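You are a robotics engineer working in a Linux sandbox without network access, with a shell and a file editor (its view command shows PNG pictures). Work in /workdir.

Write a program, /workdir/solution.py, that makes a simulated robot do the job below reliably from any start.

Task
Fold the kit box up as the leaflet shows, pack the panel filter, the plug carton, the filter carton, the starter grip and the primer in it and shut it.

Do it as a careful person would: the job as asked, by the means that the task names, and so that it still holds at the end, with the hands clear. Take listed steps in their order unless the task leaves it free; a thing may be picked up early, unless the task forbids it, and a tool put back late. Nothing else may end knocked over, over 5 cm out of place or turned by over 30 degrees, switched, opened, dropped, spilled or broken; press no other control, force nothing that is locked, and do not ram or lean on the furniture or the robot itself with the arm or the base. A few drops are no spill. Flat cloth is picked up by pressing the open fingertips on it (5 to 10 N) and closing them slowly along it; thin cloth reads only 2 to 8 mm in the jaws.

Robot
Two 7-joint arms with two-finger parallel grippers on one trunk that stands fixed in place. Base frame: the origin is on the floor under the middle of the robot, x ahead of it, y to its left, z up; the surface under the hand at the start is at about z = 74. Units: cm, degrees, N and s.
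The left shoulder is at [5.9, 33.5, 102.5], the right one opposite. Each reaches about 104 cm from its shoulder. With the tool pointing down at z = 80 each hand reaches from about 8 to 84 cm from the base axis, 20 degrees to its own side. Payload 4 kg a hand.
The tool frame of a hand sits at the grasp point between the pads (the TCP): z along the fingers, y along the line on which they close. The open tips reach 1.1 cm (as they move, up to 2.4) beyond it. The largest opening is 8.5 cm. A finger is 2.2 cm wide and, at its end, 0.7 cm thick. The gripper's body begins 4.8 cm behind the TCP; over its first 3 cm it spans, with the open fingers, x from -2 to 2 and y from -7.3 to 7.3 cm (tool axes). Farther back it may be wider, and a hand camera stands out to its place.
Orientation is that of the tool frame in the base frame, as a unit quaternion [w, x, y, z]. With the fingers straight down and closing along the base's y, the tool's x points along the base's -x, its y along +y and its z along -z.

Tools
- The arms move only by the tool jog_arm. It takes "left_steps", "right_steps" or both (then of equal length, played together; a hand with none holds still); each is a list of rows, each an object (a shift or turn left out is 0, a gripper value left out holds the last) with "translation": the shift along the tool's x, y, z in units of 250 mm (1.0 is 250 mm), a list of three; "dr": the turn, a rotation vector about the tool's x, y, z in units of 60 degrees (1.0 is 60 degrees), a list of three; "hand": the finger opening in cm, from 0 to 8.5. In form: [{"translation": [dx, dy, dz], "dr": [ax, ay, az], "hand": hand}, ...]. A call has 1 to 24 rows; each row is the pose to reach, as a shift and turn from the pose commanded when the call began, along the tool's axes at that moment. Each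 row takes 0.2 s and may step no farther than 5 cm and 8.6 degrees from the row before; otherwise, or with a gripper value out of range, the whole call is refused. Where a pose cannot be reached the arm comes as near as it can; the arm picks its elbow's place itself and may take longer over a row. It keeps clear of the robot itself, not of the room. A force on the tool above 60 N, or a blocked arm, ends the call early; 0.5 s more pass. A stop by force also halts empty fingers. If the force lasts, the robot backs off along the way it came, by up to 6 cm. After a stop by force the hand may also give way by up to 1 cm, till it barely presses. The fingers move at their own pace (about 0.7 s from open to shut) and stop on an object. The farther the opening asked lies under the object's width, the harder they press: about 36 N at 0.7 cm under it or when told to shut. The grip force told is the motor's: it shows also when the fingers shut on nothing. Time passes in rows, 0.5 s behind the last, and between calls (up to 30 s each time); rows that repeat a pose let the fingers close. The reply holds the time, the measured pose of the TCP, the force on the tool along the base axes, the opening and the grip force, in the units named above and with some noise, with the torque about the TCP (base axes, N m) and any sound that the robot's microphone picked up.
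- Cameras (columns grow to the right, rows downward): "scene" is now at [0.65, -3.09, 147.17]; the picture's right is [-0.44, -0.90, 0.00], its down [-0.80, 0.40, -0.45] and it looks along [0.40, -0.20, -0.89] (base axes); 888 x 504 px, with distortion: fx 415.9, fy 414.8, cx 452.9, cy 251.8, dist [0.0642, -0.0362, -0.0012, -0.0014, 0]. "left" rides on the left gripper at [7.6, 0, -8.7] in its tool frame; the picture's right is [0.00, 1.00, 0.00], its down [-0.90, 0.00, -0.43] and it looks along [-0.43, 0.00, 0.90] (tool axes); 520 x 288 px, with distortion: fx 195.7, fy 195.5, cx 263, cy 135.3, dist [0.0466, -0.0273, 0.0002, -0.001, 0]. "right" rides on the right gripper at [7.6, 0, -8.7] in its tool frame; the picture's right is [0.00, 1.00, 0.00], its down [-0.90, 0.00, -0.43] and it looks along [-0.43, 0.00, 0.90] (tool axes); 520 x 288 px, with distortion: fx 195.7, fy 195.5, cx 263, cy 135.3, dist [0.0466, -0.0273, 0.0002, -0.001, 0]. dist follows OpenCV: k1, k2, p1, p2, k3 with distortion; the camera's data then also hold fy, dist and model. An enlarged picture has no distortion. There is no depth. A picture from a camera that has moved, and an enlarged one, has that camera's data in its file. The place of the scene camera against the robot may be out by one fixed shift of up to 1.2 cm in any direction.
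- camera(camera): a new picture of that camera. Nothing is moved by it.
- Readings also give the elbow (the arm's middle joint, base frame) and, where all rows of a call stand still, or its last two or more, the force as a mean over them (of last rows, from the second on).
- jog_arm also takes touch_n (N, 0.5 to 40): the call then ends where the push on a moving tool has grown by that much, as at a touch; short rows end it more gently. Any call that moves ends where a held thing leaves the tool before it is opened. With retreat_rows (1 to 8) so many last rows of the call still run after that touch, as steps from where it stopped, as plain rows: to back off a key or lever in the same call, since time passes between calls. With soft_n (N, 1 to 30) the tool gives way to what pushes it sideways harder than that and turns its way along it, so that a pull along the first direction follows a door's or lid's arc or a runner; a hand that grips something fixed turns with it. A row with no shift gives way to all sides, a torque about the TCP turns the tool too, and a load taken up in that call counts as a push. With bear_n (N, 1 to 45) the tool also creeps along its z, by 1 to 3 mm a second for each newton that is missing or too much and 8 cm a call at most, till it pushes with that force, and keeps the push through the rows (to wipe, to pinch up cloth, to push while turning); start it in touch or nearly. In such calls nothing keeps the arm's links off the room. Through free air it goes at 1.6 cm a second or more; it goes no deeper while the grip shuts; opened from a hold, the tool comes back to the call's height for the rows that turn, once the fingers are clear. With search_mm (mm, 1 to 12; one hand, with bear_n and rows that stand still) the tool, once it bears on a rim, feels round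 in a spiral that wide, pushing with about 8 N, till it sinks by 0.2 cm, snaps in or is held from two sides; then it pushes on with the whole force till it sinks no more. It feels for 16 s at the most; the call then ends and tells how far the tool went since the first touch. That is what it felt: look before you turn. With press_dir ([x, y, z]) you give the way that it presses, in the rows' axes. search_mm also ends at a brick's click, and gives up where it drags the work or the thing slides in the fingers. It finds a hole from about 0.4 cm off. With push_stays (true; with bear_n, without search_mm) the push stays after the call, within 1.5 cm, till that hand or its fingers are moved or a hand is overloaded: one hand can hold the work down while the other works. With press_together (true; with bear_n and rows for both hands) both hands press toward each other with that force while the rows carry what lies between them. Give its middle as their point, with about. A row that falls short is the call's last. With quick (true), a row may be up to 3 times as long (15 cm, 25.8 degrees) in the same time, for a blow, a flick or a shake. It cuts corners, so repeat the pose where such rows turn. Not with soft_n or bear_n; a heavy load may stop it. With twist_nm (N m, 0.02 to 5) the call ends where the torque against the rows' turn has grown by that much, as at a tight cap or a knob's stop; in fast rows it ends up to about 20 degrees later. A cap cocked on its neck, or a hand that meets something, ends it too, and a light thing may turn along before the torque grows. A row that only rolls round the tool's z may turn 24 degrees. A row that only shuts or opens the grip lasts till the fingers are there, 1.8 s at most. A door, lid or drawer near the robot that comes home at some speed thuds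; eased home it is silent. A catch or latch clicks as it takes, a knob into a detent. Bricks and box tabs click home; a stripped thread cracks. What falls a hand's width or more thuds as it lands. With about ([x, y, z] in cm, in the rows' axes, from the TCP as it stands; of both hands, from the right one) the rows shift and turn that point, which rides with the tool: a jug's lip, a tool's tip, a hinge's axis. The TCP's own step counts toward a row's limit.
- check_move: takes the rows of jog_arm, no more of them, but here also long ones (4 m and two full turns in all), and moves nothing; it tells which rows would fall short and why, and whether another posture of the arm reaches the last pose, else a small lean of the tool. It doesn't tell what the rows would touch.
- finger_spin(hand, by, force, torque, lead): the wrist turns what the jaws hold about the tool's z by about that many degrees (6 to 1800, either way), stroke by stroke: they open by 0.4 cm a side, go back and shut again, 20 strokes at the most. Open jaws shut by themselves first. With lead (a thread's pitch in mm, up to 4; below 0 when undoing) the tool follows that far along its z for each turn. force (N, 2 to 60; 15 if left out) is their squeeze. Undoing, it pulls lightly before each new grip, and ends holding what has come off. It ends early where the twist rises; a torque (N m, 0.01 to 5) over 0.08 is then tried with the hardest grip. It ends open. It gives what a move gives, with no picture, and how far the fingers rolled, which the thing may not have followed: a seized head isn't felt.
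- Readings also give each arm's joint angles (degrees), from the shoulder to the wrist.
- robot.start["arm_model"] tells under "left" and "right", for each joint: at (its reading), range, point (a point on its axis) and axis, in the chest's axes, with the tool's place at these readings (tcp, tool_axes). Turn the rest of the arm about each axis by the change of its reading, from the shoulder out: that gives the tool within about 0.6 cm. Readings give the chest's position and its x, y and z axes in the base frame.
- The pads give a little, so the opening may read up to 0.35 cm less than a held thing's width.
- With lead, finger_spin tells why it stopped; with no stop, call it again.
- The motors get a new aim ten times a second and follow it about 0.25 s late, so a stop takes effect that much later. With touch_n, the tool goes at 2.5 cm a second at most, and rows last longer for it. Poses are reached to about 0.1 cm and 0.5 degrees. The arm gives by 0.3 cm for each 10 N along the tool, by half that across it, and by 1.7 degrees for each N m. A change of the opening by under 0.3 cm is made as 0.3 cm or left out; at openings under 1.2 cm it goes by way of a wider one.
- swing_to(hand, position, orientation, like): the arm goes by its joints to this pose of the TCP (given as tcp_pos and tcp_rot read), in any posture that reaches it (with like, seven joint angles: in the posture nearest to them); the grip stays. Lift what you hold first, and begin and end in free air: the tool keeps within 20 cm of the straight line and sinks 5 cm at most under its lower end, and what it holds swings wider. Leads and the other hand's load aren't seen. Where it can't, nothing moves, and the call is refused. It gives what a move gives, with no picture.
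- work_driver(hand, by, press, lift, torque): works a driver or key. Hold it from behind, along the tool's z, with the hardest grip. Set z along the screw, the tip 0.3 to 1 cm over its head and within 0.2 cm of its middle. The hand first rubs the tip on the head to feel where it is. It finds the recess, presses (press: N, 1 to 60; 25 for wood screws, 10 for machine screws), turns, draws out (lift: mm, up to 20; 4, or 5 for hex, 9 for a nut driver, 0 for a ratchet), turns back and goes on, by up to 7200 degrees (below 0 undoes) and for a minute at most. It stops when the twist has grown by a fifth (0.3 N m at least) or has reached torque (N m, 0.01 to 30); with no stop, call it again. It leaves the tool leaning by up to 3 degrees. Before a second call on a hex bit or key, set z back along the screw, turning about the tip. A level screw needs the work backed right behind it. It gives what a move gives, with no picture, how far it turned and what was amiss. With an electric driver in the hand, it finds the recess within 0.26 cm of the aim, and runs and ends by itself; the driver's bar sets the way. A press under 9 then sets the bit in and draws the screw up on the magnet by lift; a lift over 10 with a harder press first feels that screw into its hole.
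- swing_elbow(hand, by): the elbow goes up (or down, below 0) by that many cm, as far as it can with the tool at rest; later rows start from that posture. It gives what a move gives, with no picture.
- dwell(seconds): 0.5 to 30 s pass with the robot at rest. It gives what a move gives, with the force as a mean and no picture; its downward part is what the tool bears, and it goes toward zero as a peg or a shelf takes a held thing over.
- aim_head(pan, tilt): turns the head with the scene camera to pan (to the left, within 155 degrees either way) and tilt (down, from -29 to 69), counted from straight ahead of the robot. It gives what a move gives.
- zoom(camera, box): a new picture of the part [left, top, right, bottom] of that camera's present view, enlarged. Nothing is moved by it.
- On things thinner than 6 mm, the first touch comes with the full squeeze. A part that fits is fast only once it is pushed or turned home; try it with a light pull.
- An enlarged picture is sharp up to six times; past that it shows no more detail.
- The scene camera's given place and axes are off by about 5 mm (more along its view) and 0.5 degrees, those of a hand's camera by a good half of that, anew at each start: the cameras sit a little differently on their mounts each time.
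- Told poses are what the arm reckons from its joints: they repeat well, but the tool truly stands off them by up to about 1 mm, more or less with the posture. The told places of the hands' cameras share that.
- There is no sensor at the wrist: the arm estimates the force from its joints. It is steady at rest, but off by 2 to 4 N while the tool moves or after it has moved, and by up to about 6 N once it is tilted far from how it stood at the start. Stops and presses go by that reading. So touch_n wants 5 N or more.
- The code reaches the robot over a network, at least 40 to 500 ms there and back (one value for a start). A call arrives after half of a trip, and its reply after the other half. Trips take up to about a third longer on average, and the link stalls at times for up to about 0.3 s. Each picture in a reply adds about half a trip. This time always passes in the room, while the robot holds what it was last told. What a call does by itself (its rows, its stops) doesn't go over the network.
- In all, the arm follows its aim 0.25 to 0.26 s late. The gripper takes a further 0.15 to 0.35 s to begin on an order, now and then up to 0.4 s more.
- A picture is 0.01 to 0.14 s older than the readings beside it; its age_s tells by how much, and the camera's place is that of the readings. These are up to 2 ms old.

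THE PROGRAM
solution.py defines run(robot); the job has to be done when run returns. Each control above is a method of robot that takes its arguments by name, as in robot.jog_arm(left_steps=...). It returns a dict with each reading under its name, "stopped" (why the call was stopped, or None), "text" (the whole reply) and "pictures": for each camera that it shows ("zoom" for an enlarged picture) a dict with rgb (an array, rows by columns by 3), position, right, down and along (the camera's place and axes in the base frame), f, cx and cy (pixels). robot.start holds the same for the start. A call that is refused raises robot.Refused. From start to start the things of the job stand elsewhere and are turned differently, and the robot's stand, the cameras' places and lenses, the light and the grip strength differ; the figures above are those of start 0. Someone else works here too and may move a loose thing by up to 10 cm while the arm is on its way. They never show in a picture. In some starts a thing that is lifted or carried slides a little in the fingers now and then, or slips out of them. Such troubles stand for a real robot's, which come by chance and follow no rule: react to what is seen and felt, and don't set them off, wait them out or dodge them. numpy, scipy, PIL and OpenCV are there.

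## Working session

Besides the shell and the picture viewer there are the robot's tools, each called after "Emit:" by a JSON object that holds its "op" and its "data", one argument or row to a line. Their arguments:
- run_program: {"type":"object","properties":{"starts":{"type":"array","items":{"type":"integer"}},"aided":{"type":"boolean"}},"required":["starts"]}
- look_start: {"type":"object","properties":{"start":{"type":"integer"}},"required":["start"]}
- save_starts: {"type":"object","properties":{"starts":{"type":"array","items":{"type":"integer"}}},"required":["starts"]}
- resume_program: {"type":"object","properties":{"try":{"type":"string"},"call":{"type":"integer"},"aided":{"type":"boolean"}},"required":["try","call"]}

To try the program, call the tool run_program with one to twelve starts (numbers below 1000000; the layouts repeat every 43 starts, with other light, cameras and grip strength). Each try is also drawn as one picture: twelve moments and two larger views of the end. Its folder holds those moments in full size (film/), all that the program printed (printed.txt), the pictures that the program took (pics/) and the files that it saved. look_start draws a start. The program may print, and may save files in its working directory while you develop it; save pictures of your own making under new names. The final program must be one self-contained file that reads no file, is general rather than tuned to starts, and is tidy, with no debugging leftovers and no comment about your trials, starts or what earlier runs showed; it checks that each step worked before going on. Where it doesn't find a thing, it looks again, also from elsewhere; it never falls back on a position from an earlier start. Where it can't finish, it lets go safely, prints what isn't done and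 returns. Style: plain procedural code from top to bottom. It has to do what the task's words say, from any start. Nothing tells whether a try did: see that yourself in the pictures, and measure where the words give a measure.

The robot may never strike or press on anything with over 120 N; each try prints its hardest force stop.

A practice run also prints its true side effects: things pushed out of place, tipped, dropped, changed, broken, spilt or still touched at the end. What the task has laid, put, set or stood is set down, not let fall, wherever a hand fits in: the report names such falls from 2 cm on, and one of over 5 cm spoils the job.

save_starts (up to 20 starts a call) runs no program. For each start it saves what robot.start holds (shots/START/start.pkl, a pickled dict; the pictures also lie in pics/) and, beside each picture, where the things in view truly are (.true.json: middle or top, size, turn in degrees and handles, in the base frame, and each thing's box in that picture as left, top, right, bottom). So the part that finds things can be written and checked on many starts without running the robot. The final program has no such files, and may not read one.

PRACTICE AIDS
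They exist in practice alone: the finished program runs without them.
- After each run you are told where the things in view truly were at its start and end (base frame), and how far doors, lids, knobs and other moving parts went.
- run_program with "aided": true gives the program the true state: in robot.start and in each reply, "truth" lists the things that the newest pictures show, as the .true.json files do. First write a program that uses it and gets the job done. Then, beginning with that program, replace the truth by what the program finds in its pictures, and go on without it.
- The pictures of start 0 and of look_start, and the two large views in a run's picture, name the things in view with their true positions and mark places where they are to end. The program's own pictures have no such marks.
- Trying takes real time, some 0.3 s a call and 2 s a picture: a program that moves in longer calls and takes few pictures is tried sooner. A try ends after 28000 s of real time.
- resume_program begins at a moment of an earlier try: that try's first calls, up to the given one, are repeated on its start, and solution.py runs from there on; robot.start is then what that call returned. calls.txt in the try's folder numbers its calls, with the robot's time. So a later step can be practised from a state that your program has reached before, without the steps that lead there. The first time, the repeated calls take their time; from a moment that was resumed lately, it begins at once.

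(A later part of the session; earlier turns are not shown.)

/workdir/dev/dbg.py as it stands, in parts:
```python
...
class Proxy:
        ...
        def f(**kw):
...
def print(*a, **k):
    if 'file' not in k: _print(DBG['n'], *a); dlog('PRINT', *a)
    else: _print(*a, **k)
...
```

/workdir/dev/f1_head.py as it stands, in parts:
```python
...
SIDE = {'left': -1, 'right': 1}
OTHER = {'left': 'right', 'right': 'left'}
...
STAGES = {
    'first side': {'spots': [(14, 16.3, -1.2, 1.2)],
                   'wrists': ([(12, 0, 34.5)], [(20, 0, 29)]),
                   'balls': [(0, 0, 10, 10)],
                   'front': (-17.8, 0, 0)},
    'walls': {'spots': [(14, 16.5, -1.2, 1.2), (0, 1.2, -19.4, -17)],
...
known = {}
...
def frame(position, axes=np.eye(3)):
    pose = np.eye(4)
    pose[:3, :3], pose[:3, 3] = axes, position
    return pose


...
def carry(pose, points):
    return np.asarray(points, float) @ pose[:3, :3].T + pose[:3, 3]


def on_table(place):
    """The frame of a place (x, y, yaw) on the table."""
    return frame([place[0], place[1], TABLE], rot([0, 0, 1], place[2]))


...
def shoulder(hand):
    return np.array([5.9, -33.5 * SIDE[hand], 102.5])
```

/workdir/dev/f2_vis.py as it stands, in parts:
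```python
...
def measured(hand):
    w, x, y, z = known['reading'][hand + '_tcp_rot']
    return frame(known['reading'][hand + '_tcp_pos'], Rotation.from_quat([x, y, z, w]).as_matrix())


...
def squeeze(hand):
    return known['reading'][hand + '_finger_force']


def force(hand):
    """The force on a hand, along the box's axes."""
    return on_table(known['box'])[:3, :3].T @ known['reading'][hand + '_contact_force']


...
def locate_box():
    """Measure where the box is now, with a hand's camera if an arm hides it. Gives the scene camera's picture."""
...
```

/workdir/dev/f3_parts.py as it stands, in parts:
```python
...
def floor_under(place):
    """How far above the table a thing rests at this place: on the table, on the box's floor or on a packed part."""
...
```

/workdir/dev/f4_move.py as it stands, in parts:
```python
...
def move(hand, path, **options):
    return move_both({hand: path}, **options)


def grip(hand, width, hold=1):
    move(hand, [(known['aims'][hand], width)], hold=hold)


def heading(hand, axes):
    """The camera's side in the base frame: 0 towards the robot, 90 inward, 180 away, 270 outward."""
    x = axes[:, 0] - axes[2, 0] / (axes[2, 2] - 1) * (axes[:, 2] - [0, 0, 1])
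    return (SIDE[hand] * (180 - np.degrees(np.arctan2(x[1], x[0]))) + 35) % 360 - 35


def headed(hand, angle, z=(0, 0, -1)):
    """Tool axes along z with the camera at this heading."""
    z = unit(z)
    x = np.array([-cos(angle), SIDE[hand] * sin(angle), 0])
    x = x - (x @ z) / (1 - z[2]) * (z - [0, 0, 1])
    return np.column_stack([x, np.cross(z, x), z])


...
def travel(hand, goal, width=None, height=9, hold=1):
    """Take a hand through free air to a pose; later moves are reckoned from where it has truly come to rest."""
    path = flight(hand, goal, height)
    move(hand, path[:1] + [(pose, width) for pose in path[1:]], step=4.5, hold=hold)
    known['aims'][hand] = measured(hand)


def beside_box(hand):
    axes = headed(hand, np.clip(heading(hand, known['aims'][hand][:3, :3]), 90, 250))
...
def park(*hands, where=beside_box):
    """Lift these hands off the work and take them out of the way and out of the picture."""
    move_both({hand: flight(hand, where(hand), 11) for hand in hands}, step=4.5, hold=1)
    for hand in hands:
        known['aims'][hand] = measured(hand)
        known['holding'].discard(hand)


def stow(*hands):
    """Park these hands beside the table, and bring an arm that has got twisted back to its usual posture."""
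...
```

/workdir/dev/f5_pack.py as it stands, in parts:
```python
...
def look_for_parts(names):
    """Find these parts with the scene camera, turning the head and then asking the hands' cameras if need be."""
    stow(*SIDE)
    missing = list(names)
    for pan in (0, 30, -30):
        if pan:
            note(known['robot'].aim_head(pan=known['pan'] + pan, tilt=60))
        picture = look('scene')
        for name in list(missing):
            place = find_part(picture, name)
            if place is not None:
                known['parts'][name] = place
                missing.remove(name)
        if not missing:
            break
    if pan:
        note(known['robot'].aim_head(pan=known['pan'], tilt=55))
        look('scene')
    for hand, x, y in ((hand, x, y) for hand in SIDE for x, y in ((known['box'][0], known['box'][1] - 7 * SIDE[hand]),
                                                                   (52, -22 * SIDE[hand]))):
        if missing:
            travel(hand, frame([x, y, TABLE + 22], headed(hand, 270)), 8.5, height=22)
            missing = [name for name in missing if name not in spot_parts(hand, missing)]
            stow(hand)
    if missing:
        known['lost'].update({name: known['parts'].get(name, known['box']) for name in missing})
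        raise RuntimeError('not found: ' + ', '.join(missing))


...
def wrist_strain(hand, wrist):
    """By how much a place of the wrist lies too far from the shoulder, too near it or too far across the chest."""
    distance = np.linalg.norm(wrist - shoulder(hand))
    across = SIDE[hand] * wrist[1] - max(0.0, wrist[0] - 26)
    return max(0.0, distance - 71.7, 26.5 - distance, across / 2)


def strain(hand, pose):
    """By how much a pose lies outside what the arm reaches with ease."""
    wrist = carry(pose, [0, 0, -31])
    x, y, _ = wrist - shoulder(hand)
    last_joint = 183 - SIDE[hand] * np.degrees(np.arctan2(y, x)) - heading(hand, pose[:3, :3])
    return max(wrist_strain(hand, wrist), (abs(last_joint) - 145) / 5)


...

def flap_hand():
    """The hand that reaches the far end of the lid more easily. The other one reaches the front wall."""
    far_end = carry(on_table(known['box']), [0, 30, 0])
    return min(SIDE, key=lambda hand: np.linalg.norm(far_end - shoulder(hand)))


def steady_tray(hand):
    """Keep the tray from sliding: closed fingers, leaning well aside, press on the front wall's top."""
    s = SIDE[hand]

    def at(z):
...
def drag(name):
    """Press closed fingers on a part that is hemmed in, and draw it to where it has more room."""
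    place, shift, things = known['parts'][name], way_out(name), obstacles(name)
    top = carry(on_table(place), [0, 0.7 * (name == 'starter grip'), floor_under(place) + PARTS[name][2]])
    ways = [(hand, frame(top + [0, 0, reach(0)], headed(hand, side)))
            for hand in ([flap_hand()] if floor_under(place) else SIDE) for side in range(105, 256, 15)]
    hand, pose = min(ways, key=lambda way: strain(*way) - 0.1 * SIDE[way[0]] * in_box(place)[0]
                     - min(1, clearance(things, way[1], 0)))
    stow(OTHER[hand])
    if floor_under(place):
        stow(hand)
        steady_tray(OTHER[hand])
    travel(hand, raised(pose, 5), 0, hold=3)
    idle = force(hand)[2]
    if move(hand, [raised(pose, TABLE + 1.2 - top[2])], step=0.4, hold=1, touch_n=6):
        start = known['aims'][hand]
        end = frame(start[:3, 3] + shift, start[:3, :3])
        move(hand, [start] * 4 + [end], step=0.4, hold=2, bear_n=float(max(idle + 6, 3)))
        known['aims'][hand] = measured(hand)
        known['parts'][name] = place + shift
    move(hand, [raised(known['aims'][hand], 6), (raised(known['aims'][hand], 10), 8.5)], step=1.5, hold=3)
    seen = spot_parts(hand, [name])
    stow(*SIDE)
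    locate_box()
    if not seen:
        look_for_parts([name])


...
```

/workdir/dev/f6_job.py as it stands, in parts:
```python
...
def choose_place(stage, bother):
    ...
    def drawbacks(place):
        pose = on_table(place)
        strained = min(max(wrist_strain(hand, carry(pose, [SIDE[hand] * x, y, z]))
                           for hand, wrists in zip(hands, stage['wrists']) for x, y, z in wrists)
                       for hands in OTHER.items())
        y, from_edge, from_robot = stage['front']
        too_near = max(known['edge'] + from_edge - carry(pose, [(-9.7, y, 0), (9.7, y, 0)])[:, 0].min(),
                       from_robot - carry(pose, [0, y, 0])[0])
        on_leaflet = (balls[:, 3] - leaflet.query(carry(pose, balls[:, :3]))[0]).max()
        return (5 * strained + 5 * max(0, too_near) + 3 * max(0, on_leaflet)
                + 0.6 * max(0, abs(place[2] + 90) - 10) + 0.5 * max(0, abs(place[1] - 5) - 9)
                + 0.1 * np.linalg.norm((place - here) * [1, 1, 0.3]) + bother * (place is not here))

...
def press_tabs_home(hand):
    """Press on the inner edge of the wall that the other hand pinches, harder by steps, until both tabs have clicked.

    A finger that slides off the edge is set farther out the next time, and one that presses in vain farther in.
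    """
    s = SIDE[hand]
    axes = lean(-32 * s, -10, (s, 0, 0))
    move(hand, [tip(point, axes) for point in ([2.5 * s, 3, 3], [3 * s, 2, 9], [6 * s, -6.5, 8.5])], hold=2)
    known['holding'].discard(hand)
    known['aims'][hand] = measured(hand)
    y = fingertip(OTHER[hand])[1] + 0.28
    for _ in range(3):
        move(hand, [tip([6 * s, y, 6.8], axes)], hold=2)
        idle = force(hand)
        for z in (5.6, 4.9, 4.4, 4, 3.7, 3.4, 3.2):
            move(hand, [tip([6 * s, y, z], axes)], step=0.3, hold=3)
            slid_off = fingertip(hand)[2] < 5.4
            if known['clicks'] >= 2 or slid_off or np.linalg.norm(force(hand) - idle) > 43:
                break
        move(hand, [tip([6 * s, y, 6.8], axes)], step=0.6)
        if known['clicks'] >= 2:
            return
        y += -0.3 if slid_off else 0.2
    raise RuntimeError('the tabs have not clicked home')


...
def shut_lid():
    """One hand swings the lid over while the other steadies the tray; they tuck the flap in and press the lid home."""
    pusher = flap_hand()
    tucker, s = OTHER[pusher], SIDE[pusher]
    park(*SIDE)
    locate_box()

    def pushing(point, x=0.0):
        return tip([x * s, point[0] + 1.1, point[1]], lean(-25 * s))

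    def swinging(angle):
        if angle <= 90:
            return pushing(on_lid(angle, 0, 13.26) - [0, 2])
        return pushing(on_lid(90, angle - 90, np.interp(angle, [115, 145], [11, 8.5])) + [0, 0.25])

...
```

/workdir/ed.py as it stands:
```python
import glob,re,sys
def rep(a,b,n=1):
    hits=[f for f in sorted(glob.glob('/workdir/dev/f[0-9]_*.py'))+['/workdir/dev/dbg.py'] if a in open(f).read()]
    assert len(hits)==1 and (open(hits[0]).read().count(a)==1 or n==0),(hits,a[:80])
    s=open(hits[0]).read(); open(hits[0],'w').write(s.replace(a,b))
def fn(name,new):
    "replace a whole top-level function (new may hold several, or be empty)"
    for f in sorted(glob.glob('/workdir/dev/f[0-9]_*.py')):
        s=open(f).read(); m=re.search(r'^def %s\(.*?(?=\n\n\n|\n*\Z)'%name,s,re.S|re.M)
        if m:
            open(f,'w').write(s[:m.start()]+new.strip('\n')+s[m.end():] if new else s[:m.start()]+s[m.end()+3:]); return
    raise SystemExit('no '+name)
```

```bash
cd /workdir && python3 - <<'E'
from ed import *
rep('''def flap_hand():
    """The hand that reaches the far end of the lid more easily. The other one reaches the front wall."""
    far_end = carry(on_table(known['box']), [0, 30, 0])
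    return min(SIDE, key=lambda hand: np.linalg.norm(far_end - shoulder(hand)))
''','''def flap_hand():
    """The hand that reaches the far end of the flat lid more easily."""
    far_end = carry(on_table(known['box']), [0, 30, 0])
    return min(SIDE, key=lambda hand: np.linalg.norm(far_end - shoulder(hand)))


def lid_hand():
    """The hand that swings the lid over, so chosen that the other one reaches the front wall."""
    return min(SIDE, key=lambda hand: stage_strain(STAGES['shutting'], known['box'], hand) - (hand == flap_hand()))
''')
rep('''def strain(hand, pose):''','''def stage_strain(stage, place, leading):
    """The most strain on a wrist in a stage of the work, with the box at this place and this hand leading."""
    return max(wrist_strain(hand, carry(on_table(place), [SIDE[hand] * x, y, z]))
               for hand, wrists in zip((leading, OTHER[leading]), stage['wrists']) for x, y, z in wrists)


def strain(hand, pose):''')
rep('''        strained = min(max(wrist_strain(hand, carry(pose, [SIDE[hand] * x, y, z]))
                           for hand, wrists in zip(hands, stage['wrists']) for x, y, z in wrists)
                       for hands in OTHER.items())
''','''        strained = min(stage_strain(stage, place, hand) for hand in SIDE)
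''')
rep("for hand in ([flap_hand()] if floor_under(place) else SIDE)","for hand in ([lid_hand()] if floor_under(place) else SIDE)")
rep('''    pusher = flap_hand()
    tucker, s = OTHER[pusher], SIDE[pusher]
    park(*SIDE)
    locate_box()
''','''    stow(*SIDE)
    locate_box()
    pusher = lid_hand()
    tucker, s = OTHER[pusher], SIDE[pusher]
''')
rep('''            known['aims'][hand] = measured(hand)
            move(hand, [known['aims'][hand] @ frame([0, 0, -3])])
            stow(hand)
''','''            pose = known['aims'][hand] = measured(hand)
            move(hand, [frame(carry(pose, [0, 0, -3]), headed(hand, heading(hand, pose[:3, :3])))])
            stow(hand)
''')
rep('''    A finger that slides off the edge is set farther out the next time, and one that presses in vain farther in.
''','''    A finger that slides off the edge is set farther out the next time. One that presses in vain is set
    farther in, and the pinch is eased if it is hard enough to hold the inner wall back.
''')
rep("for z in (5.6, 4.9, 4.4, 4, 3.7, 3.4, 3.2):","for z in (5.6, 4.9, 4.4, 4, 3.7, 3.4, 3.2, 3):")
rep("np.linalg.norm(force(hand) - idle) > 43:","np.linalg.norm(force(hand) - idle) > 45:")
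rep('''        y += -0.3 if slid_off else 0.2
''','''        y += -0.3 if slid_off else 0.1
        if not slid_off and squeeze(OTHER[hand]) > 24:
            grip(OTHER[hand], 0.55, hold=4)
''')
E
python3 - <<'E'
import sys; sys.path.insert(0,'/workdir')
exec(''.join(open(f).read() for f in sorted(__import__('glob').glob('/workdir/dev/f[0-9]_*.py'))))
import glob,re
for d in sorted(glob.glob('/workdir/runs/079_*')+glob.glob('/workdir/runs/080_*')):
    L=open(d+'/log.txt').read().split('=== STEP 12')[1]
    b=np.array(eval(re.search(r'LOC (\[[^\]]*\])',L)[1])); known['box']=b
    print(d[-12:], b, flap_hand(), lid_hand(), {h:round(stage_strain(STAGES['shutting'],b,h),1) for h in SIDE})
E
```

```text
079_start100 [  43.8   -3.8 -100.2] right right {'left': np.float64(9.8), 'right': 0.0}
079_start102 [ 44.1  -4.  -99.7] right right {'left': np.float64(9.4), 'right': 0.0}
079_start104 [ 46.2   4.  -85. ] left left {'left': 0.0, 'right': np.float64(5.5)}
079_start105 [ 44.7  13.7 -84. ] left left {'left': 0.0, 'right': np.float64(6.4)}
/079_start87 [ 43.    3.8 -78.7] left left {'left': 0.0, 'right': np.float64(10.9)}
/079_start89 [ 44.1  -2.  -99.7] right right {'left': np.float64(8.8), 'right': 0.0}
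/079_start90 [ 43.8   9.7 -84.1] left left {'left': 0.0, 'right': np.float64(8.2)}
/079_start92 [ 46.2   4.  -84.9] left left {'left': 0.0, 'right': np.float64(5.5)}
/079_start95 [ 43.2   3.8 -79.2] left left {'left': 0.0, 'right': np.float64(10.5)}
/079_start97 [ 45.   13.8 -83.7] left left {'left': 0.0, 'right': np.float64(6.7)}
/079_start98 [ 44.    5.7 -78.9] left left {'left': 0.0, 'right': np.float64(10.3)}
/079_start99 [ 44.2   2.1 -80.1] left left {'left': 0.0, 'right': np.float64(8.8)}
080_start101 [ 46.1   6.  -85. ] left left {'left': 0.0, 'right': np.float64(5.7)}
080_start103 [  43.9    8.3 -100.2] left right {'left': np.float64(3.3), 'right': 0.0}
/080_start86 [  43.2   -3.8 -101.4] right right {'left': np.float64(10.7), 'right': 0.0}
/080_start88 [ 45.   13.7 -84.4] left left {'left': 0.0, 'right': np.float64(6.4)}
/080_start91 [ 45.1   9.6 -79.6] left left {'left': 0.0, 'right': np.float64(9.1)}
/080_start93 [  44.    12.  -100.3] left left {'left': np.float64(0.4), 'right': 0.0}
/080_start94 [ 44.2  -1.9 -99.5] right right {'left': np.float64(8.6), 'right': 0.0}
/080_start96 [  44.   -2. -100.] right right {'left': np.float64(8.9), 'right': 0.0}
```

```bash
cd /workdir && python3 - <<'E'
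from ed import *
rep('''    stow(*SIDE)
    locate_box()
    pusher = lid_hand()''','''    park(*SIDE)
    locate_box()
    pusher = lid_hand()''')
E
./mk from=080_start103:441:12
```

```text
(no output)
```

Emit:
{"op": "resume_program", "data": {
  "try": "runs/080_start103",
  "call": 441,
  "aided": true
}}

```text
start 103: the program ran to its end; ended at 931 s after 39 calls; force stops 1, the hardest at 64 N; side effects: none; picture: runs/082_start103/film.png
truly, at the start (base frame, cm): kit box middle [53.1, 10.1, 74.1], turned -109.0 degrees; panel filter middle [38.3, -9.4, 75.0], turned -29.0 degrees; kit box inside top [53.3, 10.1, 74.3], turned -109.0 degrees; plug carton middle [72.1, 25.9, 75.1], turned -93.0 degrees; filter carton middle [54.0, -25.7, 75.1], turned -153.0 degrees; starter grip middle [48.9, -11.8, 74.9], turned -92.0 degrees; primer middle [57.8, 31.8, 75.1], turned -180.0 degrees; kit box left front ear middle [47.8, 24.7, 74.1], turned to -0.0 degrees (shut 90.0, open 0.0); kit box left side middle [57.0, 21.6, 74.1], turned to 0.0 degrees (shut 90.0, open 0.0); kit box front wall middle [44.0, 13.2, 74.1], turned to -0.0 degrees (shut 90.0, open 0.0); kit box wall top middle [41.4, 14.1, 74.1], turned to -0.0 degrees (shut 90.0, open 0.0); kit box inner wall middle [38.8, 14.9, 74.1], turned to -0.0 degrees (shut 90.0, open 0.0); kit box left back ear middle [66.1, 18.5, 74.1], turned to 0.0 degrees (shut 90.0, open 0.0); kit box back wall middle [62.3, 7.0, 74.1], turned to -0.0 degrees (shut 90.0, open 0.0); kit box right front ear middle [40.0, 1.8, 74.1], turned to -0.0 degrees (shut 90.0, open 0.0); kit box right side middle [49.3, -1.4, 74.1], turned to 0.0 degrees (shut 90.0, open 0.0)
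truly, at the end (base frame, cm): kit box middle [44.1, 8.1, 74.1], turned -101.0 degrees; kit box inside top [44.3, 8.0, 74.3], turned -101.0 degrees; kit box right side middle [42.2, -1.4, 76.6], turned to 89.6 degrees (shut 90.0, open 0.0); kit box right lid wing middle [42.8, -1.1, 77.0], turned to 89.4 degrees (shut 90.0, open 0.0); kit box left side middle [46.0, 17.5, 76.6], turned to 89.6 degrees (shut 90.0, open 0.0); kit box left lid wing middle [46.4, 17.0, 77.0], turned to 89.5 degrees (shut 90.0, open 0.0); kit box right front ear middle [36.1, 2.8, 76.6], turned to 89.6 degrees (shut 90.0, open 0.0); kit box right back ear middle [49.5, -0.1, 76.6], turned to 89.8 degrees (shut 90.0, open 0.0); kit box left back ear middle [52.2, 13.5, 76.6], turned to 89.8 degrees (shut 90.0, open 0.0); kit box wall top middle [37.4, 9.4, 79.1], turned to 74.4 degrees (shut 90.0, open 0.0); kit box lid middle [44.8, 7.9, 78.8], turned to 94.3 degrees (shut 90.0, open 0.0); kit box inner wall middle [37.8, 9.3, 76.8], turned to 104.4 degrees (shut 90.0, open 0.0); kit box front wall middle [37.1, 9.5, 76.6], turned to 89.7 degrees (shut 90.0, open 0.0); kit box lid flap middle [38.2, 9.3, 76.6], turned to 85.4 degrees (shut 90.0, open 0.0); kit box back wall middle [51.2, 6.6, 76.6], turned to 87.5 degrees (shut 90.0, open 0.0)
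truly, parts that move: kit box left front ear turns from 90 (shut) to 0 (open) degrees: -0 at the start, -0 to 93.4 on the way, 89.6 at the end; kit box left side turns from 90 (shut) to 0 (open) degrees: 0 at the start, 0 to 89.8 on the way, 89.6 at the end; kit box front wall turns from 90 (shut) to 0 (open) degrees: -0 at the start, -0 to 90.7 on the way, 89.7 at the end; kit box wall top turns from 90 (shut) to 0 (open) degrees: -0 at the start, -0 to 79.8 on the way, 74.4 at the end; kit box inner wall turns from 90 (shut) to 0 (open) degrees: -0 at the start, -0 to 123.4 on the way, 104.4 at the end; kit box left back ear turns from 90 (shut) to 0 (open) degrees: 0 at the start, 0 to 90.2 on the way, 89.8 at the end; kit box back wall turns from 90 (shut) to 0 (open) degrees: -0 at the start, -0.4 to 90.6 on the way, 87.5 at the end; kit box right front ear turns from 90 (shut) to 0 (open) degrees: -0 at the start, -0 to 89.6 on the way, 89.6 at the end
480 The kit box is folded, packed and shut.
480 end t=928
```

```bash
cd /workdir && cat dev/f2_vis.py
```

```text
# ---------------------------------------------------------------- readings

def note(reply):
    """Keep a reply's readings, and count the clicks of the box's tabs."""
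    if 'left_tcp_pos' in reply:
        known['reading'] = reply
        known['clicks'] += sum(line.count('click') for line in reply['text'].splitlines() if line.startswith('heard'))
    return reply


def measured(hand):
    w, x, y, z = known['reading'][hand + '_tcp_rot']
    return frame(known['reading'][hand + '_tcp_pos'], Rotation.from_quat([x, y, z, w]).as_matrix())


def opening(hand):
    return float(np.clip(known['reading'][hand + '_grip_width'], 0, 8.5))


def squeeze(hand):
    return known['reading'][hand + '_finger_force']


def force(hand):
    """The force on a hand, along the box's axes."""
    return on_table(known['box'])[:3, :3].T @ known['reading'][hand + '_contact_force']


def fingertip(hand):
    """Where the middle between a hand's fingertips is, in the box frame."""
    return carry(np.linalg.inv(on_table(known['box'])) @ measured(hand), [0, 0, reach(opening(hand))])


# ---------------------------------------------------------------- pictures

def placed(picture, error):
    """The picture with its camera's place corrected by a mount error (shift and turn, own axes)."""
    axes = unit([picture['right'], picture['down'], picture['along']]).T
    return {**picture, 'eye': picture['position'] + axes @ error[:3],
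            'axes': axes @ Rotation.from_rotvec(error[3:6], degrees=True).as_matrix()}


def project(picture, points):
    local = (np.asarray(points, float) - picture['eye']) @ picture['axes']
    depth = np.maximum(local[..., 2], 0.5)
    x, y = local[..., 0] / depth, local[..., 1] / depth
    if picture.get('dist') is not None:
        k1, k2, p1, p2, k3 = picture['dist']
        r2 = np.minimum(x * x + y * y, 2.6)
        gain = 1 + k1 * r2 + k2 * r2 ** 2 + k3 * r2 ** 3
        x, y = (x * gain + 2 * p1 * x * y + p2 * (r2 + 2 * x * x),
                y * gain + 2 * p2 * x * y + p1 * (r2 + 2 * y * y))
    return np.stack([picture['cx'] + picture['f'] * x, picture['cy'] + picture.get('fy', picture['f']) * y], -1)


def sample(layer, pixels, outside=0.0):
    return map_coordinates(np.asarray(layer, np.float32), [pixels[..., 1], pixels[..., 0]], order=1, cval=outside)


def painted(picture, polygons):
    """A mask of these polygons in space as the picture would show them."""
    mask = np.zeros(picture['rgb'].shape[:2], np.uint8)
    for polygon in polygons:
        cv2.fillPoly(mask, [np.round(np.clip(project(picture, polygon), -4e3, 4e3) * 8).astype(np.int32)], 1, shift=3)
    return mask


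def hidden_by_arms(picture):
    """A mask of the arms, each taken as a chain of balls."""
    mask = np.zeros(picture['rgb'].shape[:2], np.uint8)
    for hand in SIDE:
        tool, elbow = measured(hand), known['reading'][hand + '_elbow']
        balls = finger_balls(opening(hand))
        if picture['camera'] != hand:
            arm = np.vstack([balls_along(carry(tool, [0, 0, -31]), elbow, 7), balls_along(elbow, shoulder(hand), 7)])
            balls = np.vstack([balls, HAND_BALLS, np.column_stack([carry(np.linalg.inv(tool), arm[:, :3]), arm[:, 3]])])
        centres = carry(tool, balls[:, :3])
        depths = (centres - picture['eye']) @ picture['axes'][:, 2]
        for pixel, depth, radius in zip(project(picture, centres), depths, balls[:, 3] * 1.1 + 0.3):
            if depth > radius:
                cv2.circle(mask, tuple(int(v) for v in pixel), int(radius * picture['f'] / depth), 1, -1)
    return mask > 0


def prepared(picture, camera):
    """Add the camera's corrected place, what the arms hide, and the colours against the table's."""
    picture = {**placed(picture, known['mounts'][camera]), 'camera': camera}
    picture['hidden'] = hidden_by_arms(picture)
    logs = np.log(cv2.GaussianBlur(picture['rgb'].astype(np.float32), (0, 0), 0.7) + 4)
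    if camera not in known['greys']:
        bench = at_height(around([(35, -45), (85, -45), (85, 45), (35, 45)], 2)[0], TABLE)
        seen = logs[(painted(picture, [bench]) > 0) & ~picture['hidden']]
        warmth = seen[:, 0] - seen[:, 2]
        known['greys'][camera] = np.median(seen[warmth < np.percentile(warmth, 15) + 0.2], 0)
    logs = logs - known['greys'][camera]
    picture['warmth'] = logs[..., 0] - logs[..., 2]
    picture['green'] = logs[..., 1] - (logs[..., 0] + logs[..., 2]) / 2
    picture['light'] = logs.mean(-1)
    picture['card'] = np.clip((picture['warmth'] - 0.08) / 0.24, 0, 1) * (picture['warmth'] < 0.8)
    return picture


def look(camera):
    reply = note(known['robot'].camera(camera=camera))
    known['views'][camera] = {key: value for key, value in reply['pictures'][camera].items() if key != 'rgb'}
    return prepared(reply['pictures'][camera], camera)


def look_closer(points):
    """An enlarged picture from the scene camera that holds these points."""
    view = known['views']['scene']
    pixels = project(placed(view, known['mounts']['scene']), points)
    middle = (pixels.max(0) + pixels.min(0)) / 2
    half = max(np.ptp(pixels[:, 0]) / 1.76, np.ptp(pixels[:, 1])) / 2 * np.array([1.76, 1])
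    low, high = np.maximum(middle - half, 0), np.minimum(middle + half, known['scene size'])
    reply = note(known['robot'].zoom(camera='scene', box=[int(v) for v in (*low, *high)]))
    return prepared(reply['pictures']['zoom'], 'scene')


def shadow_of(picture, points, z):
    """The places (x, y) on the level plane z that the camera sees in line with these points."""
    rays = np.asarray(points) - picture['eye']
    return (picture['eye'] + rays * (z - picture['eye'][2]) / rays[:, 2:])[:, :2]


def top_view(picture, layer, xs, ys, z):
    """A layer of the picture laid out on the level plane z; rows run along x, columns along y."""
    grid = np.stack(np.broadcast_arrays(xs[:, None], ys[None, :], z), -1)
    return sample(layer, project(picture, grid))


# ---------------------------------------------------------------- finding the box

def in_box(place):
    """A place on the table, told in the box frame."""
    return np.append(carry(np.linalg.inv(on_table(known['box'])), [*place[:2], TABLE])[:2], place[2] - known['box'][2])


def slot_of(name):
    x, y, direction = SLOTS[name]
    return np.append(carry(on_table(known['box']), [x, y, 0])[:2], known['box'][2] + direction)


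def box_faces(place, folds):
    frames = panel_frames(place, folds)
    faces = []
    for name, panel in PANELS.items():
        low, high = (carry(frames[name], at_height(panel[3], z)) for z in (0, CARD))
        faces += [low, high] + [[low[i - 1], low[i], high[i], high[i - 1]] for i in range(len(low))]
    return faces


def card_votes(picture):
    """For each pixel 1 if it shows card, -1 if it does not, and 0 if an arm hides it."""
    return np.where(picture['hidden'], 0, 2 * picture['card'] - 1).astype(np.float32)


def search_box(picture, folds, yaws):
    """The place at which the box's shadow figure covers the most card and the least else."""
    step, half = 0.4, 90
    xs, ys = np.arange(-6, 116, step), np.arange(-76, 76, step)
    votes = top_view(picture, card_votes(picture), xs, ys, TABLE)
    around_here = known.get('box', (50, 0))
    best = (-np.inf, None)
    for yaw in yaws:
        figure = np.zeros((2 * half + 1, 2 * half + 1), np.uint8)
        for face in box_faces([*around_here[:2], yaw], folds):
            corners = shadow_of(picture, face, TABLE)
            cv2.fillPoly(figure, [np.round((corners - around_here[:2]) / step + half)[:, ::-1].astype(np.int32)], 1)
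        fringe = cv2.dilate(figure, np.ones((9, 9), np.uint8))
        scores = cv2.matchTemplate(votes, 2 * figure.astype(np.float32) - fringe, cv2.TM_CCORR)
        i, j = np.unravel_index(scores.argmax(), scores.shape)
        if scores[i, j] > best[0]:
            best = (scores[i, j], np.array([xs[i + half], ys[j + half], yaw]))
    return best[1]


def edge_marks(picture, place, folds, span):
    """Pair the box's outer edges with the card's edges in the picture, up to span cm away.

    Gives the panels, the points on them, the pixels found, the edges' normals, and the share of
    the edges in view that was found.
    """
    frames = panel_frames(place, folds)
    figure = cv2.morphologyEx(painted(picture, box_faces(place, folds)), cv2.MORPH_CLOSE, np.ones((3, 3)))
    names, points, pixels, normals = [], [], [], []
    for name, (rim, directions) in RIMS.items():
        low, high = (project(picture, carry(frames[name], at_height(rim, z))) for z in (0, CARD))
        ahead = project(picture, carry(frames[name], at_height(rim + 0.1 * directions, 0))) - low
        for turn in (1, -1):
            normal = turn * unit(ahead[:, ::-1] * [1, -1] + 1e-9)
            upper = ((high - low) * normal).sum(1) > 0
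            names += [name] * len(rim)
            points.append(at_height(rim, upper * CARD))
            pixels.append(np.where(upper[:, None], high, low))
            normals.append(normal)
    names, points, pixels, normals = np.array(names), np.vstack(points), np.vstack(pixels), np.vstack(normals)
    scale = picture['f'] / np.linalg.norm(frames[None][:3, 3] - picture['eye'])
    steps = np.arange(-round(2 * span * scale) - 6, round(2 * span * scale) + 7) / 2
    lines = pixels[:, None] + steps[:, None] * normals[:, None]
    model = sample(figure, lines)
    outer = (model[:, steps >= 1.5].max(1) < 0.5) & (model[:, steps <= -1.5].min(1) > 0.5)
    outer &= sample(picture['hidden'], lines, 1).max(1) == 0
    card = sample(picture['card'], lines)
    offsets = (card.sum(1) - len(steps) / 2) / 2
    mismatch = np.abs(card - (steps < offsets[:, None])).sum(1) / 2
    found = outer & (card[:, :3].min(1) > 0.7) & (card[:, -3:].max(1) < 0.3) & (mismatch < 1.5 + 0.1 * span * scale)
    pixels = pixels + offsets[:, None] * normals
    return names[found], points[found], pixels[found], normals[found], found.sum() / max(outer.sum(), 1)


def edge_errors(picture, place, folds, marks):
    names, points, pixels, normals, _ = marks
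    frames = panel_frames(place, folds)
    spots = np.zeros_like(points)
    for name in set(names):
        spots[names == name] = carry(frames[name], points[names == name])
    return ((project(picture, spots) - pixels) * normals).sum(1)


def calibrate(pictures, place):
    """Fit the flat blank's place and the three cameras' mount errors to all these pictures at once."""
    cameras = list(known['mounts'])
    doubts = np.array([[0.8 if camera == 'scene' else 0.3] * 3 + [0.5 if camera == 'scene' else 0.3] * 3 + [1]
                       for camera in cameras])

    def corrected(values):
        errors = dict(zip(cameras, values[3:].reshape(doubts.shape)))
        return [(placed(p, errors[p['camera']]), errors[p['camera']][6]) for p in pictures]

    def misfit(values):
        errors = [edge_errors(p, values[:3], {}, m) + blur for (p, blur), m in zip(corrected(values), marks)]
        return np.concatenate(errors + [values[3:] / doubts.ravel()])

    values = np.r_[place, np.zeros(doubts.size)]
    for span in (4, 3, 2, 1, 0.5, 0.4):
        marks = [edge_marks(p, values[:3], {}, span) for p, _ in corrected(values)]
        values = least_squares(misfit, values, loss='soft_l1').x
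    if min(m[4] for m in marks) < 0.7 or np.median(np.abs(misfit(values))) > 0.6:
        raise RuntimeError('the pictures of the blank do not agree')
    known['box'] = values[:3]
    known['mounts'] = dict(zip(cameras, values[3:].reshape(doubts.shape)[:, :6]))


def fit_box(picture, place, folds):
    """Refine the box's place; the folds that are not flat may give a little. Also tells how well it fits."""
    loose = [name for name, angle in folds.items() if angle]
    start = values = np.r_[place, [folds[name] for name in loose]]
    doubts = np.r_[1, 1, 4, np.full(len(loose), 1.5)]

    def bent(values):
        return {**folds, **dict(zip(loose, values[3:]))}

    def misfit(values):
        return np.append(edge_errors(picture, values[:3], bent(values), marks), (values - start) / doubts)

    for span in (1.5, 0.8, 0.4):
        marks = edge_marks(picture, values[:3], bent(values), span)
        values = least_squares(misfit, values, loss='soft_l1', x_scale=doubts, max_nfev=8).x
    return values[:3], marks[4] * min(1, len(marks[0]) / 40)


def fold_scores(picture, name, choices):
    """How well each choice of folds explains the card's outline and a panel's dark cut edges."""
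    middle = carry(panel_frames(known['box'], known['folds'])[name], [*np.mean(PANELS[name][3], 0), 0])
    scale = picture['f'] / np.linalg.norm(middle - picture['eye'])
    size = 2 * round(0.35 * scale) + 1
    cuts = cv2.morphologyEx(picture['light'].astype(np.float32), cv2.MORPH_BLACKHAT, np.ones((size, size)))
    cuts = cv2.GaussianBlur(np.minimum(cuts, 0.5) * ~picture['hidden'] * (picture['card'] > 0.5), (0, 0), 0.1 * scale)
    votes = card_votes(picture)
    scores = []
    for choice in choices:
        folds = {**known['folds'], **choice}
        rim = carry(panel_frames(known['box'], folds)[name], at_height(RIMS[name][0], CARD / 2))
        scores.append((votes * painted(picture, box_faces(known['box'], folds))).sum() / scale ** 2
                      + 2 * sample(cuts, project(picture, rim)).sum())
    return np.array(scores)


def fit_folds(pictures, name, choices):
    known['folds'].update(choices[sum(fold_scores(picture, name, choices) for picture in pictures).argmax()])
    return known['folds'][name]


def fold_angle(pictures, name, low, high):
    """How far a panel stands in these pictures; it is also remembered."""
    return fit_folds(pictures, name, [{name: angle} for angle in range(low, high + 1, 2)])


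def box_points(margin=0.0, place=None):
    """Points all over the box, and as far round it as the margin."""
    frames = panel_frames(known['box'] if place is None else place, known['folds'])
    points = np.vstack([carry(frames[name], at_height(between(rim.mean(0), rim[::skip], size), CARD / 2))
                        for name, (rim, _) in RIMS.items() for size, skip in ((1, 1), (0.66, 3), (0.33, 6))])
    shifts = {(dx, dy, 0) for dx in (-margin, margin) for dy in (-margin, margin)}
    return np.vstack([points + shift for shift in shifts])


def locate_box():
    """Measure where the box is now, with a hand's camera if an arm hides it. Gives the scene camera's picture."""
    picture = look_closer(box_points(4))
    place, fit = fit_box(picture, known['box'], known['folds'])
    for hand in SIDE:
        if fit < 0.5 and np.linalg.norm(measured(hand)[:2, 3] - known['box'][:2]) < 22:
            place, fit = fit_box(look(hand), known['box'], known['folds'])
    if fit < 0.5:
        place = search_box(look('scene'), known['folds'], known['box'][2] + np.arange(-45, 46, 3))
        picture = look_closer(box_points(4, place))
        place, fit = fit_box(picture, place, known['folds'])
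    if fit < 0.4:
        raise RuntimeError('the box is not seen as it should be')
    known['box'] = place
    known['parts'].update({name: slot_of(name) for name in known['packed']})
    return picture
```

```bash
cd /workdir && cat dev/f3_parts.py && ./mk final && awk 'length>120' solution.py | wc -l && grep -n -i -E "truth|pickle|open\(|dlog|DBG" solution.py; python3 -m pyflakes solution.py 2>&1 | head; wc -l solution.py
```

```text
# ---------------------------------------------------------------- finding the parts and the leaflet

def floor_under(place):
    """How far above the table a thing rests at this place: on the table, on the box's floor or on a packed part."""
    for name in known['packed']:
        spot = carry(np.linalg.inv(on_table(slot_of(name))), [*place[:2], TABLE])
        if place is not known['parts'][name] and (np.abs(spot[:2]) < np.array(PARTS[name][:2]) / 2).all():
            return CARD + PARTS[name][2]
    x, y, _ = in_box(place)
    return CARD if abs(x) < 9.5 and abs(y) < 7 else 0.0


def part_points(name, place=None):
    """Points on the top and on the sides of a part."""
    place = known['parts'][name] if place is None else place
    length, width, height = PARTS[name]
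    outline = around(mirrored([(length / 2, -width / 2), (length / 2, width / 2)]), 0.4)[0]
    if name == 'primer':
        outline = 1.3 * unit(outline)
    points = np.vstack([at_height(outline * size, z) for size, z in ((1, 1), (1, height), (0.5, height))])
    return carry(on_table(place), points + [0, 0, floor_under(place)])


def ray_hits(picture, pixels, z):
    """Where the rays through these pixels meet the level plane z."""
    lens = np.array([[picture['f'], 0, picture['cx']], [0, picture.get('fy', picture['f']), picture['cy']], [0, 0, 1]])
    dist = np.array(picture['dist'] if picture.get('dist') is not None else np.zeros(5), float)
    flat = cv2.undistortPoints(np.asarray(pixels, float).reshape(-1, 1, 2), lens, dist)[:, 0]
    rays = at_height(flat, 1) @ picture['axes'].T
    return picture['eye'] + rays * (z - picture['eye'][2]) / np.minimum(rays[:, 2:], -0.05)


def block(x0, x1, y0, y1, z0, z1, bevel=0.0):
    corners = np.array([(x, y, z) for x in (x0, x1) for y in (y0, y1) for z in (z0, z1)])
    inward = bevel * np.sign(corners.mean(0) - corners)
    return np.vstack([corners + inward * keep for keep in 1 - np.eye(3)])


def round_body(rings):
    return np.array([(r * cos(a), r * sin(a), z) for a in range(0, 360, 20) for r, z in rings])


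def part_pieces(name):
    """The coloured shape of a part, as convex pieces about the middle of its foot."""
    length, width, height = PARTS[name]
    if name == 'primer':
        return [round_body([(1.15, 0.3), (1.15, 1.05), (1.0, 1.6), (0.6, 2.02), (0, 2.15)])]
    if name == 'starter grip':
        return [block(-3.4, 3.4, -0.2, 1.6, 0, height, 0.3), block(-0.75, 0.75, -1.6, 0, 0.1, height - 0.1, 0.3)]
    return [block(-length / 2, length / 2, -width / 2, width / 2, 0, height)]


def postures(name):
    """The shapes that a part may show: as it lies and, once it has got lost, also tipped over."""
    tipped = {'primer': [round_body([(1.35 * sin(a), 1.35 * (1 + cos(a))) for a in range(0, 181, 20)])],
              'starter grip': [block(-3.4, 3.4, -0.9, 0.9, 0, 1.8, 0.3), block(-0.75, 0.75, -0.8, 0.8, 1, 3.2, 0.3)],
              'filter carton': [block(-3.1, 3.1, -1.1, 1.1, 0, 3.0)]}
    return [part_pieces(name), tipped[name]] if name in tipped and name in known['lost'] else [part_pieces(name)]


def close_to(mask, size):
    """The pixels on and round the solid patches of a mask."""
    solid = cv2.morphologyEx(mask.astype(np.uint8), cv2.MORPH_OPEN, np.ones((3, 3)))
    return cv2.dilate(solid, np.ones((size, size))) > 0


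def part_masks(picture, name):
    """Where the picture has a part's colour, judged more and less strictly. A tipped primer shows its grey foot."""
    warmth, green, light = picture['warmth'], picture['green'], picture['light']
    if name == 'plug carton':
        return [(warmth < -least) & (green < 0.2) for least in (0.4, 0.22)]
    if name == 'filter carton':
        return [(green > least) & (warmth < 0.3) for least in (0.3, 0.17)]
    red = (warmth > 0.5) & (green < -0.27 * warmth) & (green < -0.2)
    orange = [(warmth > least) & (green < -0.03) & ~close_to(red, 7) for least in (0.62, 0.45, 0.3)]
    if name == 'panel filter':
        return orange
    in_filter = binary_fill_holes(cv2.dilate(orange[0].astype(np.uint8), np.ones((3, 3))))
    greys = [(np.abs(warmth) < tint) & (np.abs(green) < 0.15) & (light < most) & ~in_filter
             for tint, most in ((0.25, -0.2), (0.25, -0.35), (0.25, -0.5), (0.6, -0.6))]
    if name == 'starter grip':
        return greys
    others = [ring for other in known['parts'] if other != name for ring in np.split(part_points(other), 3)]
    return [red | grey & (painted(picture, others) == 0) for grey in greys if name in known['lost']] + [red]


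def fit_part(picture, name, corners, contour, z):
    """The place that gives a part with these corners this outline in the picture, and how well the two overlap."""
    directions = np.array([(cos(a), sin(a)) for a in range(0, 360, 10)]).T
    extents = (contour @ directions).max(0)

    def seen(place):
        return project(picture, carry(on_table(place), corners) + [0, 0, z])

    def errors(values):
        return np.append((seen(values) @ directions).max(0) + values[3] - extents, values[3])

    spots = ray_hits(picture, contour, TABLE + z + PARTS[name][2] / 2)[:, :2]
    fits = [least_squares(errors, [*spots.mean(0), yaw, 0], x_scale=[1, 1, 10, 1], max_nfev=15)
            for yaw in ((0,) if name == 'primer' else (0, 45, 90, 135))]
    place = min(fits, key=lambda fit: fit.cost).x[:3]
    blob, model = (cv2.fillPoly(np.zeros(picture['light'].shape, np.uint8), [cv2.convexHull(outline)], 1)
                   for outline in (contour, np.round(seen(place)).astype(np.int32)))
    return place, (blob & model).sum() / (blob | model).sum()


def fit_grip(picture, spot, z):
    """The place near a spot at which the starter grip's outline lies best on sharp steps to dark grey, and how well.

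    Shadows can be as dark as the grip, but their edges are soft.
    """
    step, half, level = 0.12, 42, TABLE + z + 0.9
    xs, ys = (v + step * np.arange(-half - 25, half + 26) for v in spot)
    dark = top_view(picture, np.any(part_masks(picture, 'starter grip'), 0) & ~picture['hidden'], xs, ys, level)
    shade = top_view(picture, picture['light'] + 2 * (z > 0) * picture['warmth'], xs, ys, level)
    slopes = np.dstack(np.gradient(shade, step))
    slopes /= np.hypot(np.linalg.norm(slopes, axis=2, keepdims=True), 0.4)

    def best_at(pieces, yaw):
        figure = np.zeros((2 * half + 1, 2 * half + 1), np.float32)
        for piece in pieces:
            corners = shadow_of(picture, carry(on_table([*spot, yaw]), piece + [0, 0, z]), level)
            cells = np.round(8 * ((corners - spot) / step + half))[:, ::-1].astype(np.int32)
            cv2.fillPoly(figure, [cv2.convexHull(cells)], 1, shift=3)
        edges = np.dstack(np.gradient(-cv2.GaussianBlur(figure, (0, 0), 0.8)))
        scores = (cv2.matchTemplate(slopes, edges, cv2.TM_CCORR) / np.linalg.norm(edges, axis=2).sum()
                  * cv2.matchTemplate(dark, figure, cv2.TM_CCORR) / figure.sum())
        i, j = np.unravel_index(scores.argmax(), scores.shape)
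        return np.array([xs[i + half], ys[j + half], yaw]), scores[i, j]

    fits = [best_at(pieces, yaw) for pieces in postures('starter grip') for yaw in range(0, 360, 4)]
    return max(fits, key=lambda fit: fit[1])


def outlines(picture, name):
    """The outlines of the patches that have a part's colour and are in full view."""
    blind = cv2.dilate(picture['hidden'].astype(np.uint8), np.ones((3, 3)), borderValue=1)
    for mask in part_masks(picture, name):
        mask = (mask & ~picture['hidden']).astype(np.uint8)
        if name in ('starter grip', 'primer'):
            mask = cv2.morphologyEx(mask, cv2.MORPH_OPEN, np.ones((3, 3)))
        mask = cv2.morphologyEx(mask, cv2.MORPH_CLOSE, np.ones((5, 5)))
        for contour in cv2.findContours(mask, cv2.RETR_LIST, cv2.CHAIN_APPROX_NONE)[0]:
            if len(contour) >= 16 and blind[contour[:, 0, 1], contour[:, 0, 0]].mean() < 0.05:
                yield contour[:, 0]


def find_part(picture, name):
    """The place (x, y, yaw) of a part that lies in full view on the table or in the box, or None.

    A poorer match will do where the part was last seen, and round the spot where it got lost.
    """
    length, width, height = PARTS[name]
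    fits, patches = [], {}
    for contour in outlines(picture, name):
        spots = ray_hits(picture, contour, TABLE + height / 2)[:, :2]
        area = cv2.contourArea(cv2.convexHull(spots.astype(np.float32)))
        x, y = spots.mean(0)
        if 0.3 < area / (length * width) < 3.5 and known['edge'] - 1 < x < 95 and abs(y) < 60:
            if name == 'starter grip':
                patches[round(x / 2), round(y / 2)] = (x, y)
            else:
                fits += [fit_part(picture, name, body, contour, floor_under([x, y, 0])) for body, in postures(name)]
    fits += [fit_grip(picture, spot, floor_under([*spot, 0])) for spot in patches.values()]
    likely = [(known[kind][name][:2], radius) for kind, radius in (('parts', 2), ('lost', 15)) if name in known[kind]]
    fits = [(place, match + 0.15 * any(np.linalg.norm(place[:2] - spot) < radius for spot, radius in likely))
            for place, match in fits]
    return max(fits + [(None, 0.72)], key=lambda fit: fit[1])[0]


def find_leaflet(picture):
    """Points on the standing leaflet, raised from the line on which its white face meets the table."""
    xs, ys = np.arange(30, 110, 0.5), np.arange(-65, 65, 0.5)
    white = (picture['light'] > 0.25) & (np.abs(picture['warmth']) < 0.25) & ~picture['hidden']
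    mask = (top_view(picture, white, xs, ys, TABLE) > 0.5).astype(np.uint8)
    mask = binary_fill_holes(cv2.morphologyEx(mask, cv2.MORPH_CLOSE, np.ones((7, 7)))).astype(np.uint8)
    mask = cv2.morphologyEx(mask, cv2.MORPH_OPEN, np.ones((3, 3)))
    points = [np.array([[200.0, 0, TABLE]])]
    for contour in cv2.findContours(mask, cv2.RETR_EXTERNAL, cv2.CHAIN_APPROX_NONE)[0]:
        hull = cv2.approxPolyDP(cv2.convexHull(contour), 2, True)[:, 0]
        if cv2.contourArea(hull) < 600:
            continue
        corners = np.column_stack([xs[hull[:, 1]], ys[hull[:, 0]]])
        for a, b in zip(corners, np.roll(corners, -1, 0)):
            inward = unit((b - a)[::-1] * [1, -1])
            inward *= np.sign(inward @ (corners.mean(0) - a))
            if inward[0] > 0.7 and np.linalg.norm(b - a) > 10:
                for depth in np.r_[0:7:0.4, 7:20:0.8]:
                    height = min(29, 4.3 * depth, 2.3 * (20 - depth))
                    points.append(at_height(np.linspace(a, b, 25) + depth * inward, TABLE + height))
    return np.vstack(points)


def find_table_edge(picture):
    """How far ahead the table begins: the farthest step up in brightness in front of the work."""
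    xs = np.arange(15, 42, 0.25)
    table = np.where(picture['card'] > 0.3, 0, picture['light'])
    light = np.median(top_view(picture, table, xs, np.arange(-35.0, 35), TABLE), 1)
    steps = np.flatnonzero(light[3:] - light[:-3] > 0.25)
    return xs[steps.max() + 1] if len(steps) else xs[0]
0
python3.13: No module named pyflakes
1794 solution.py
```

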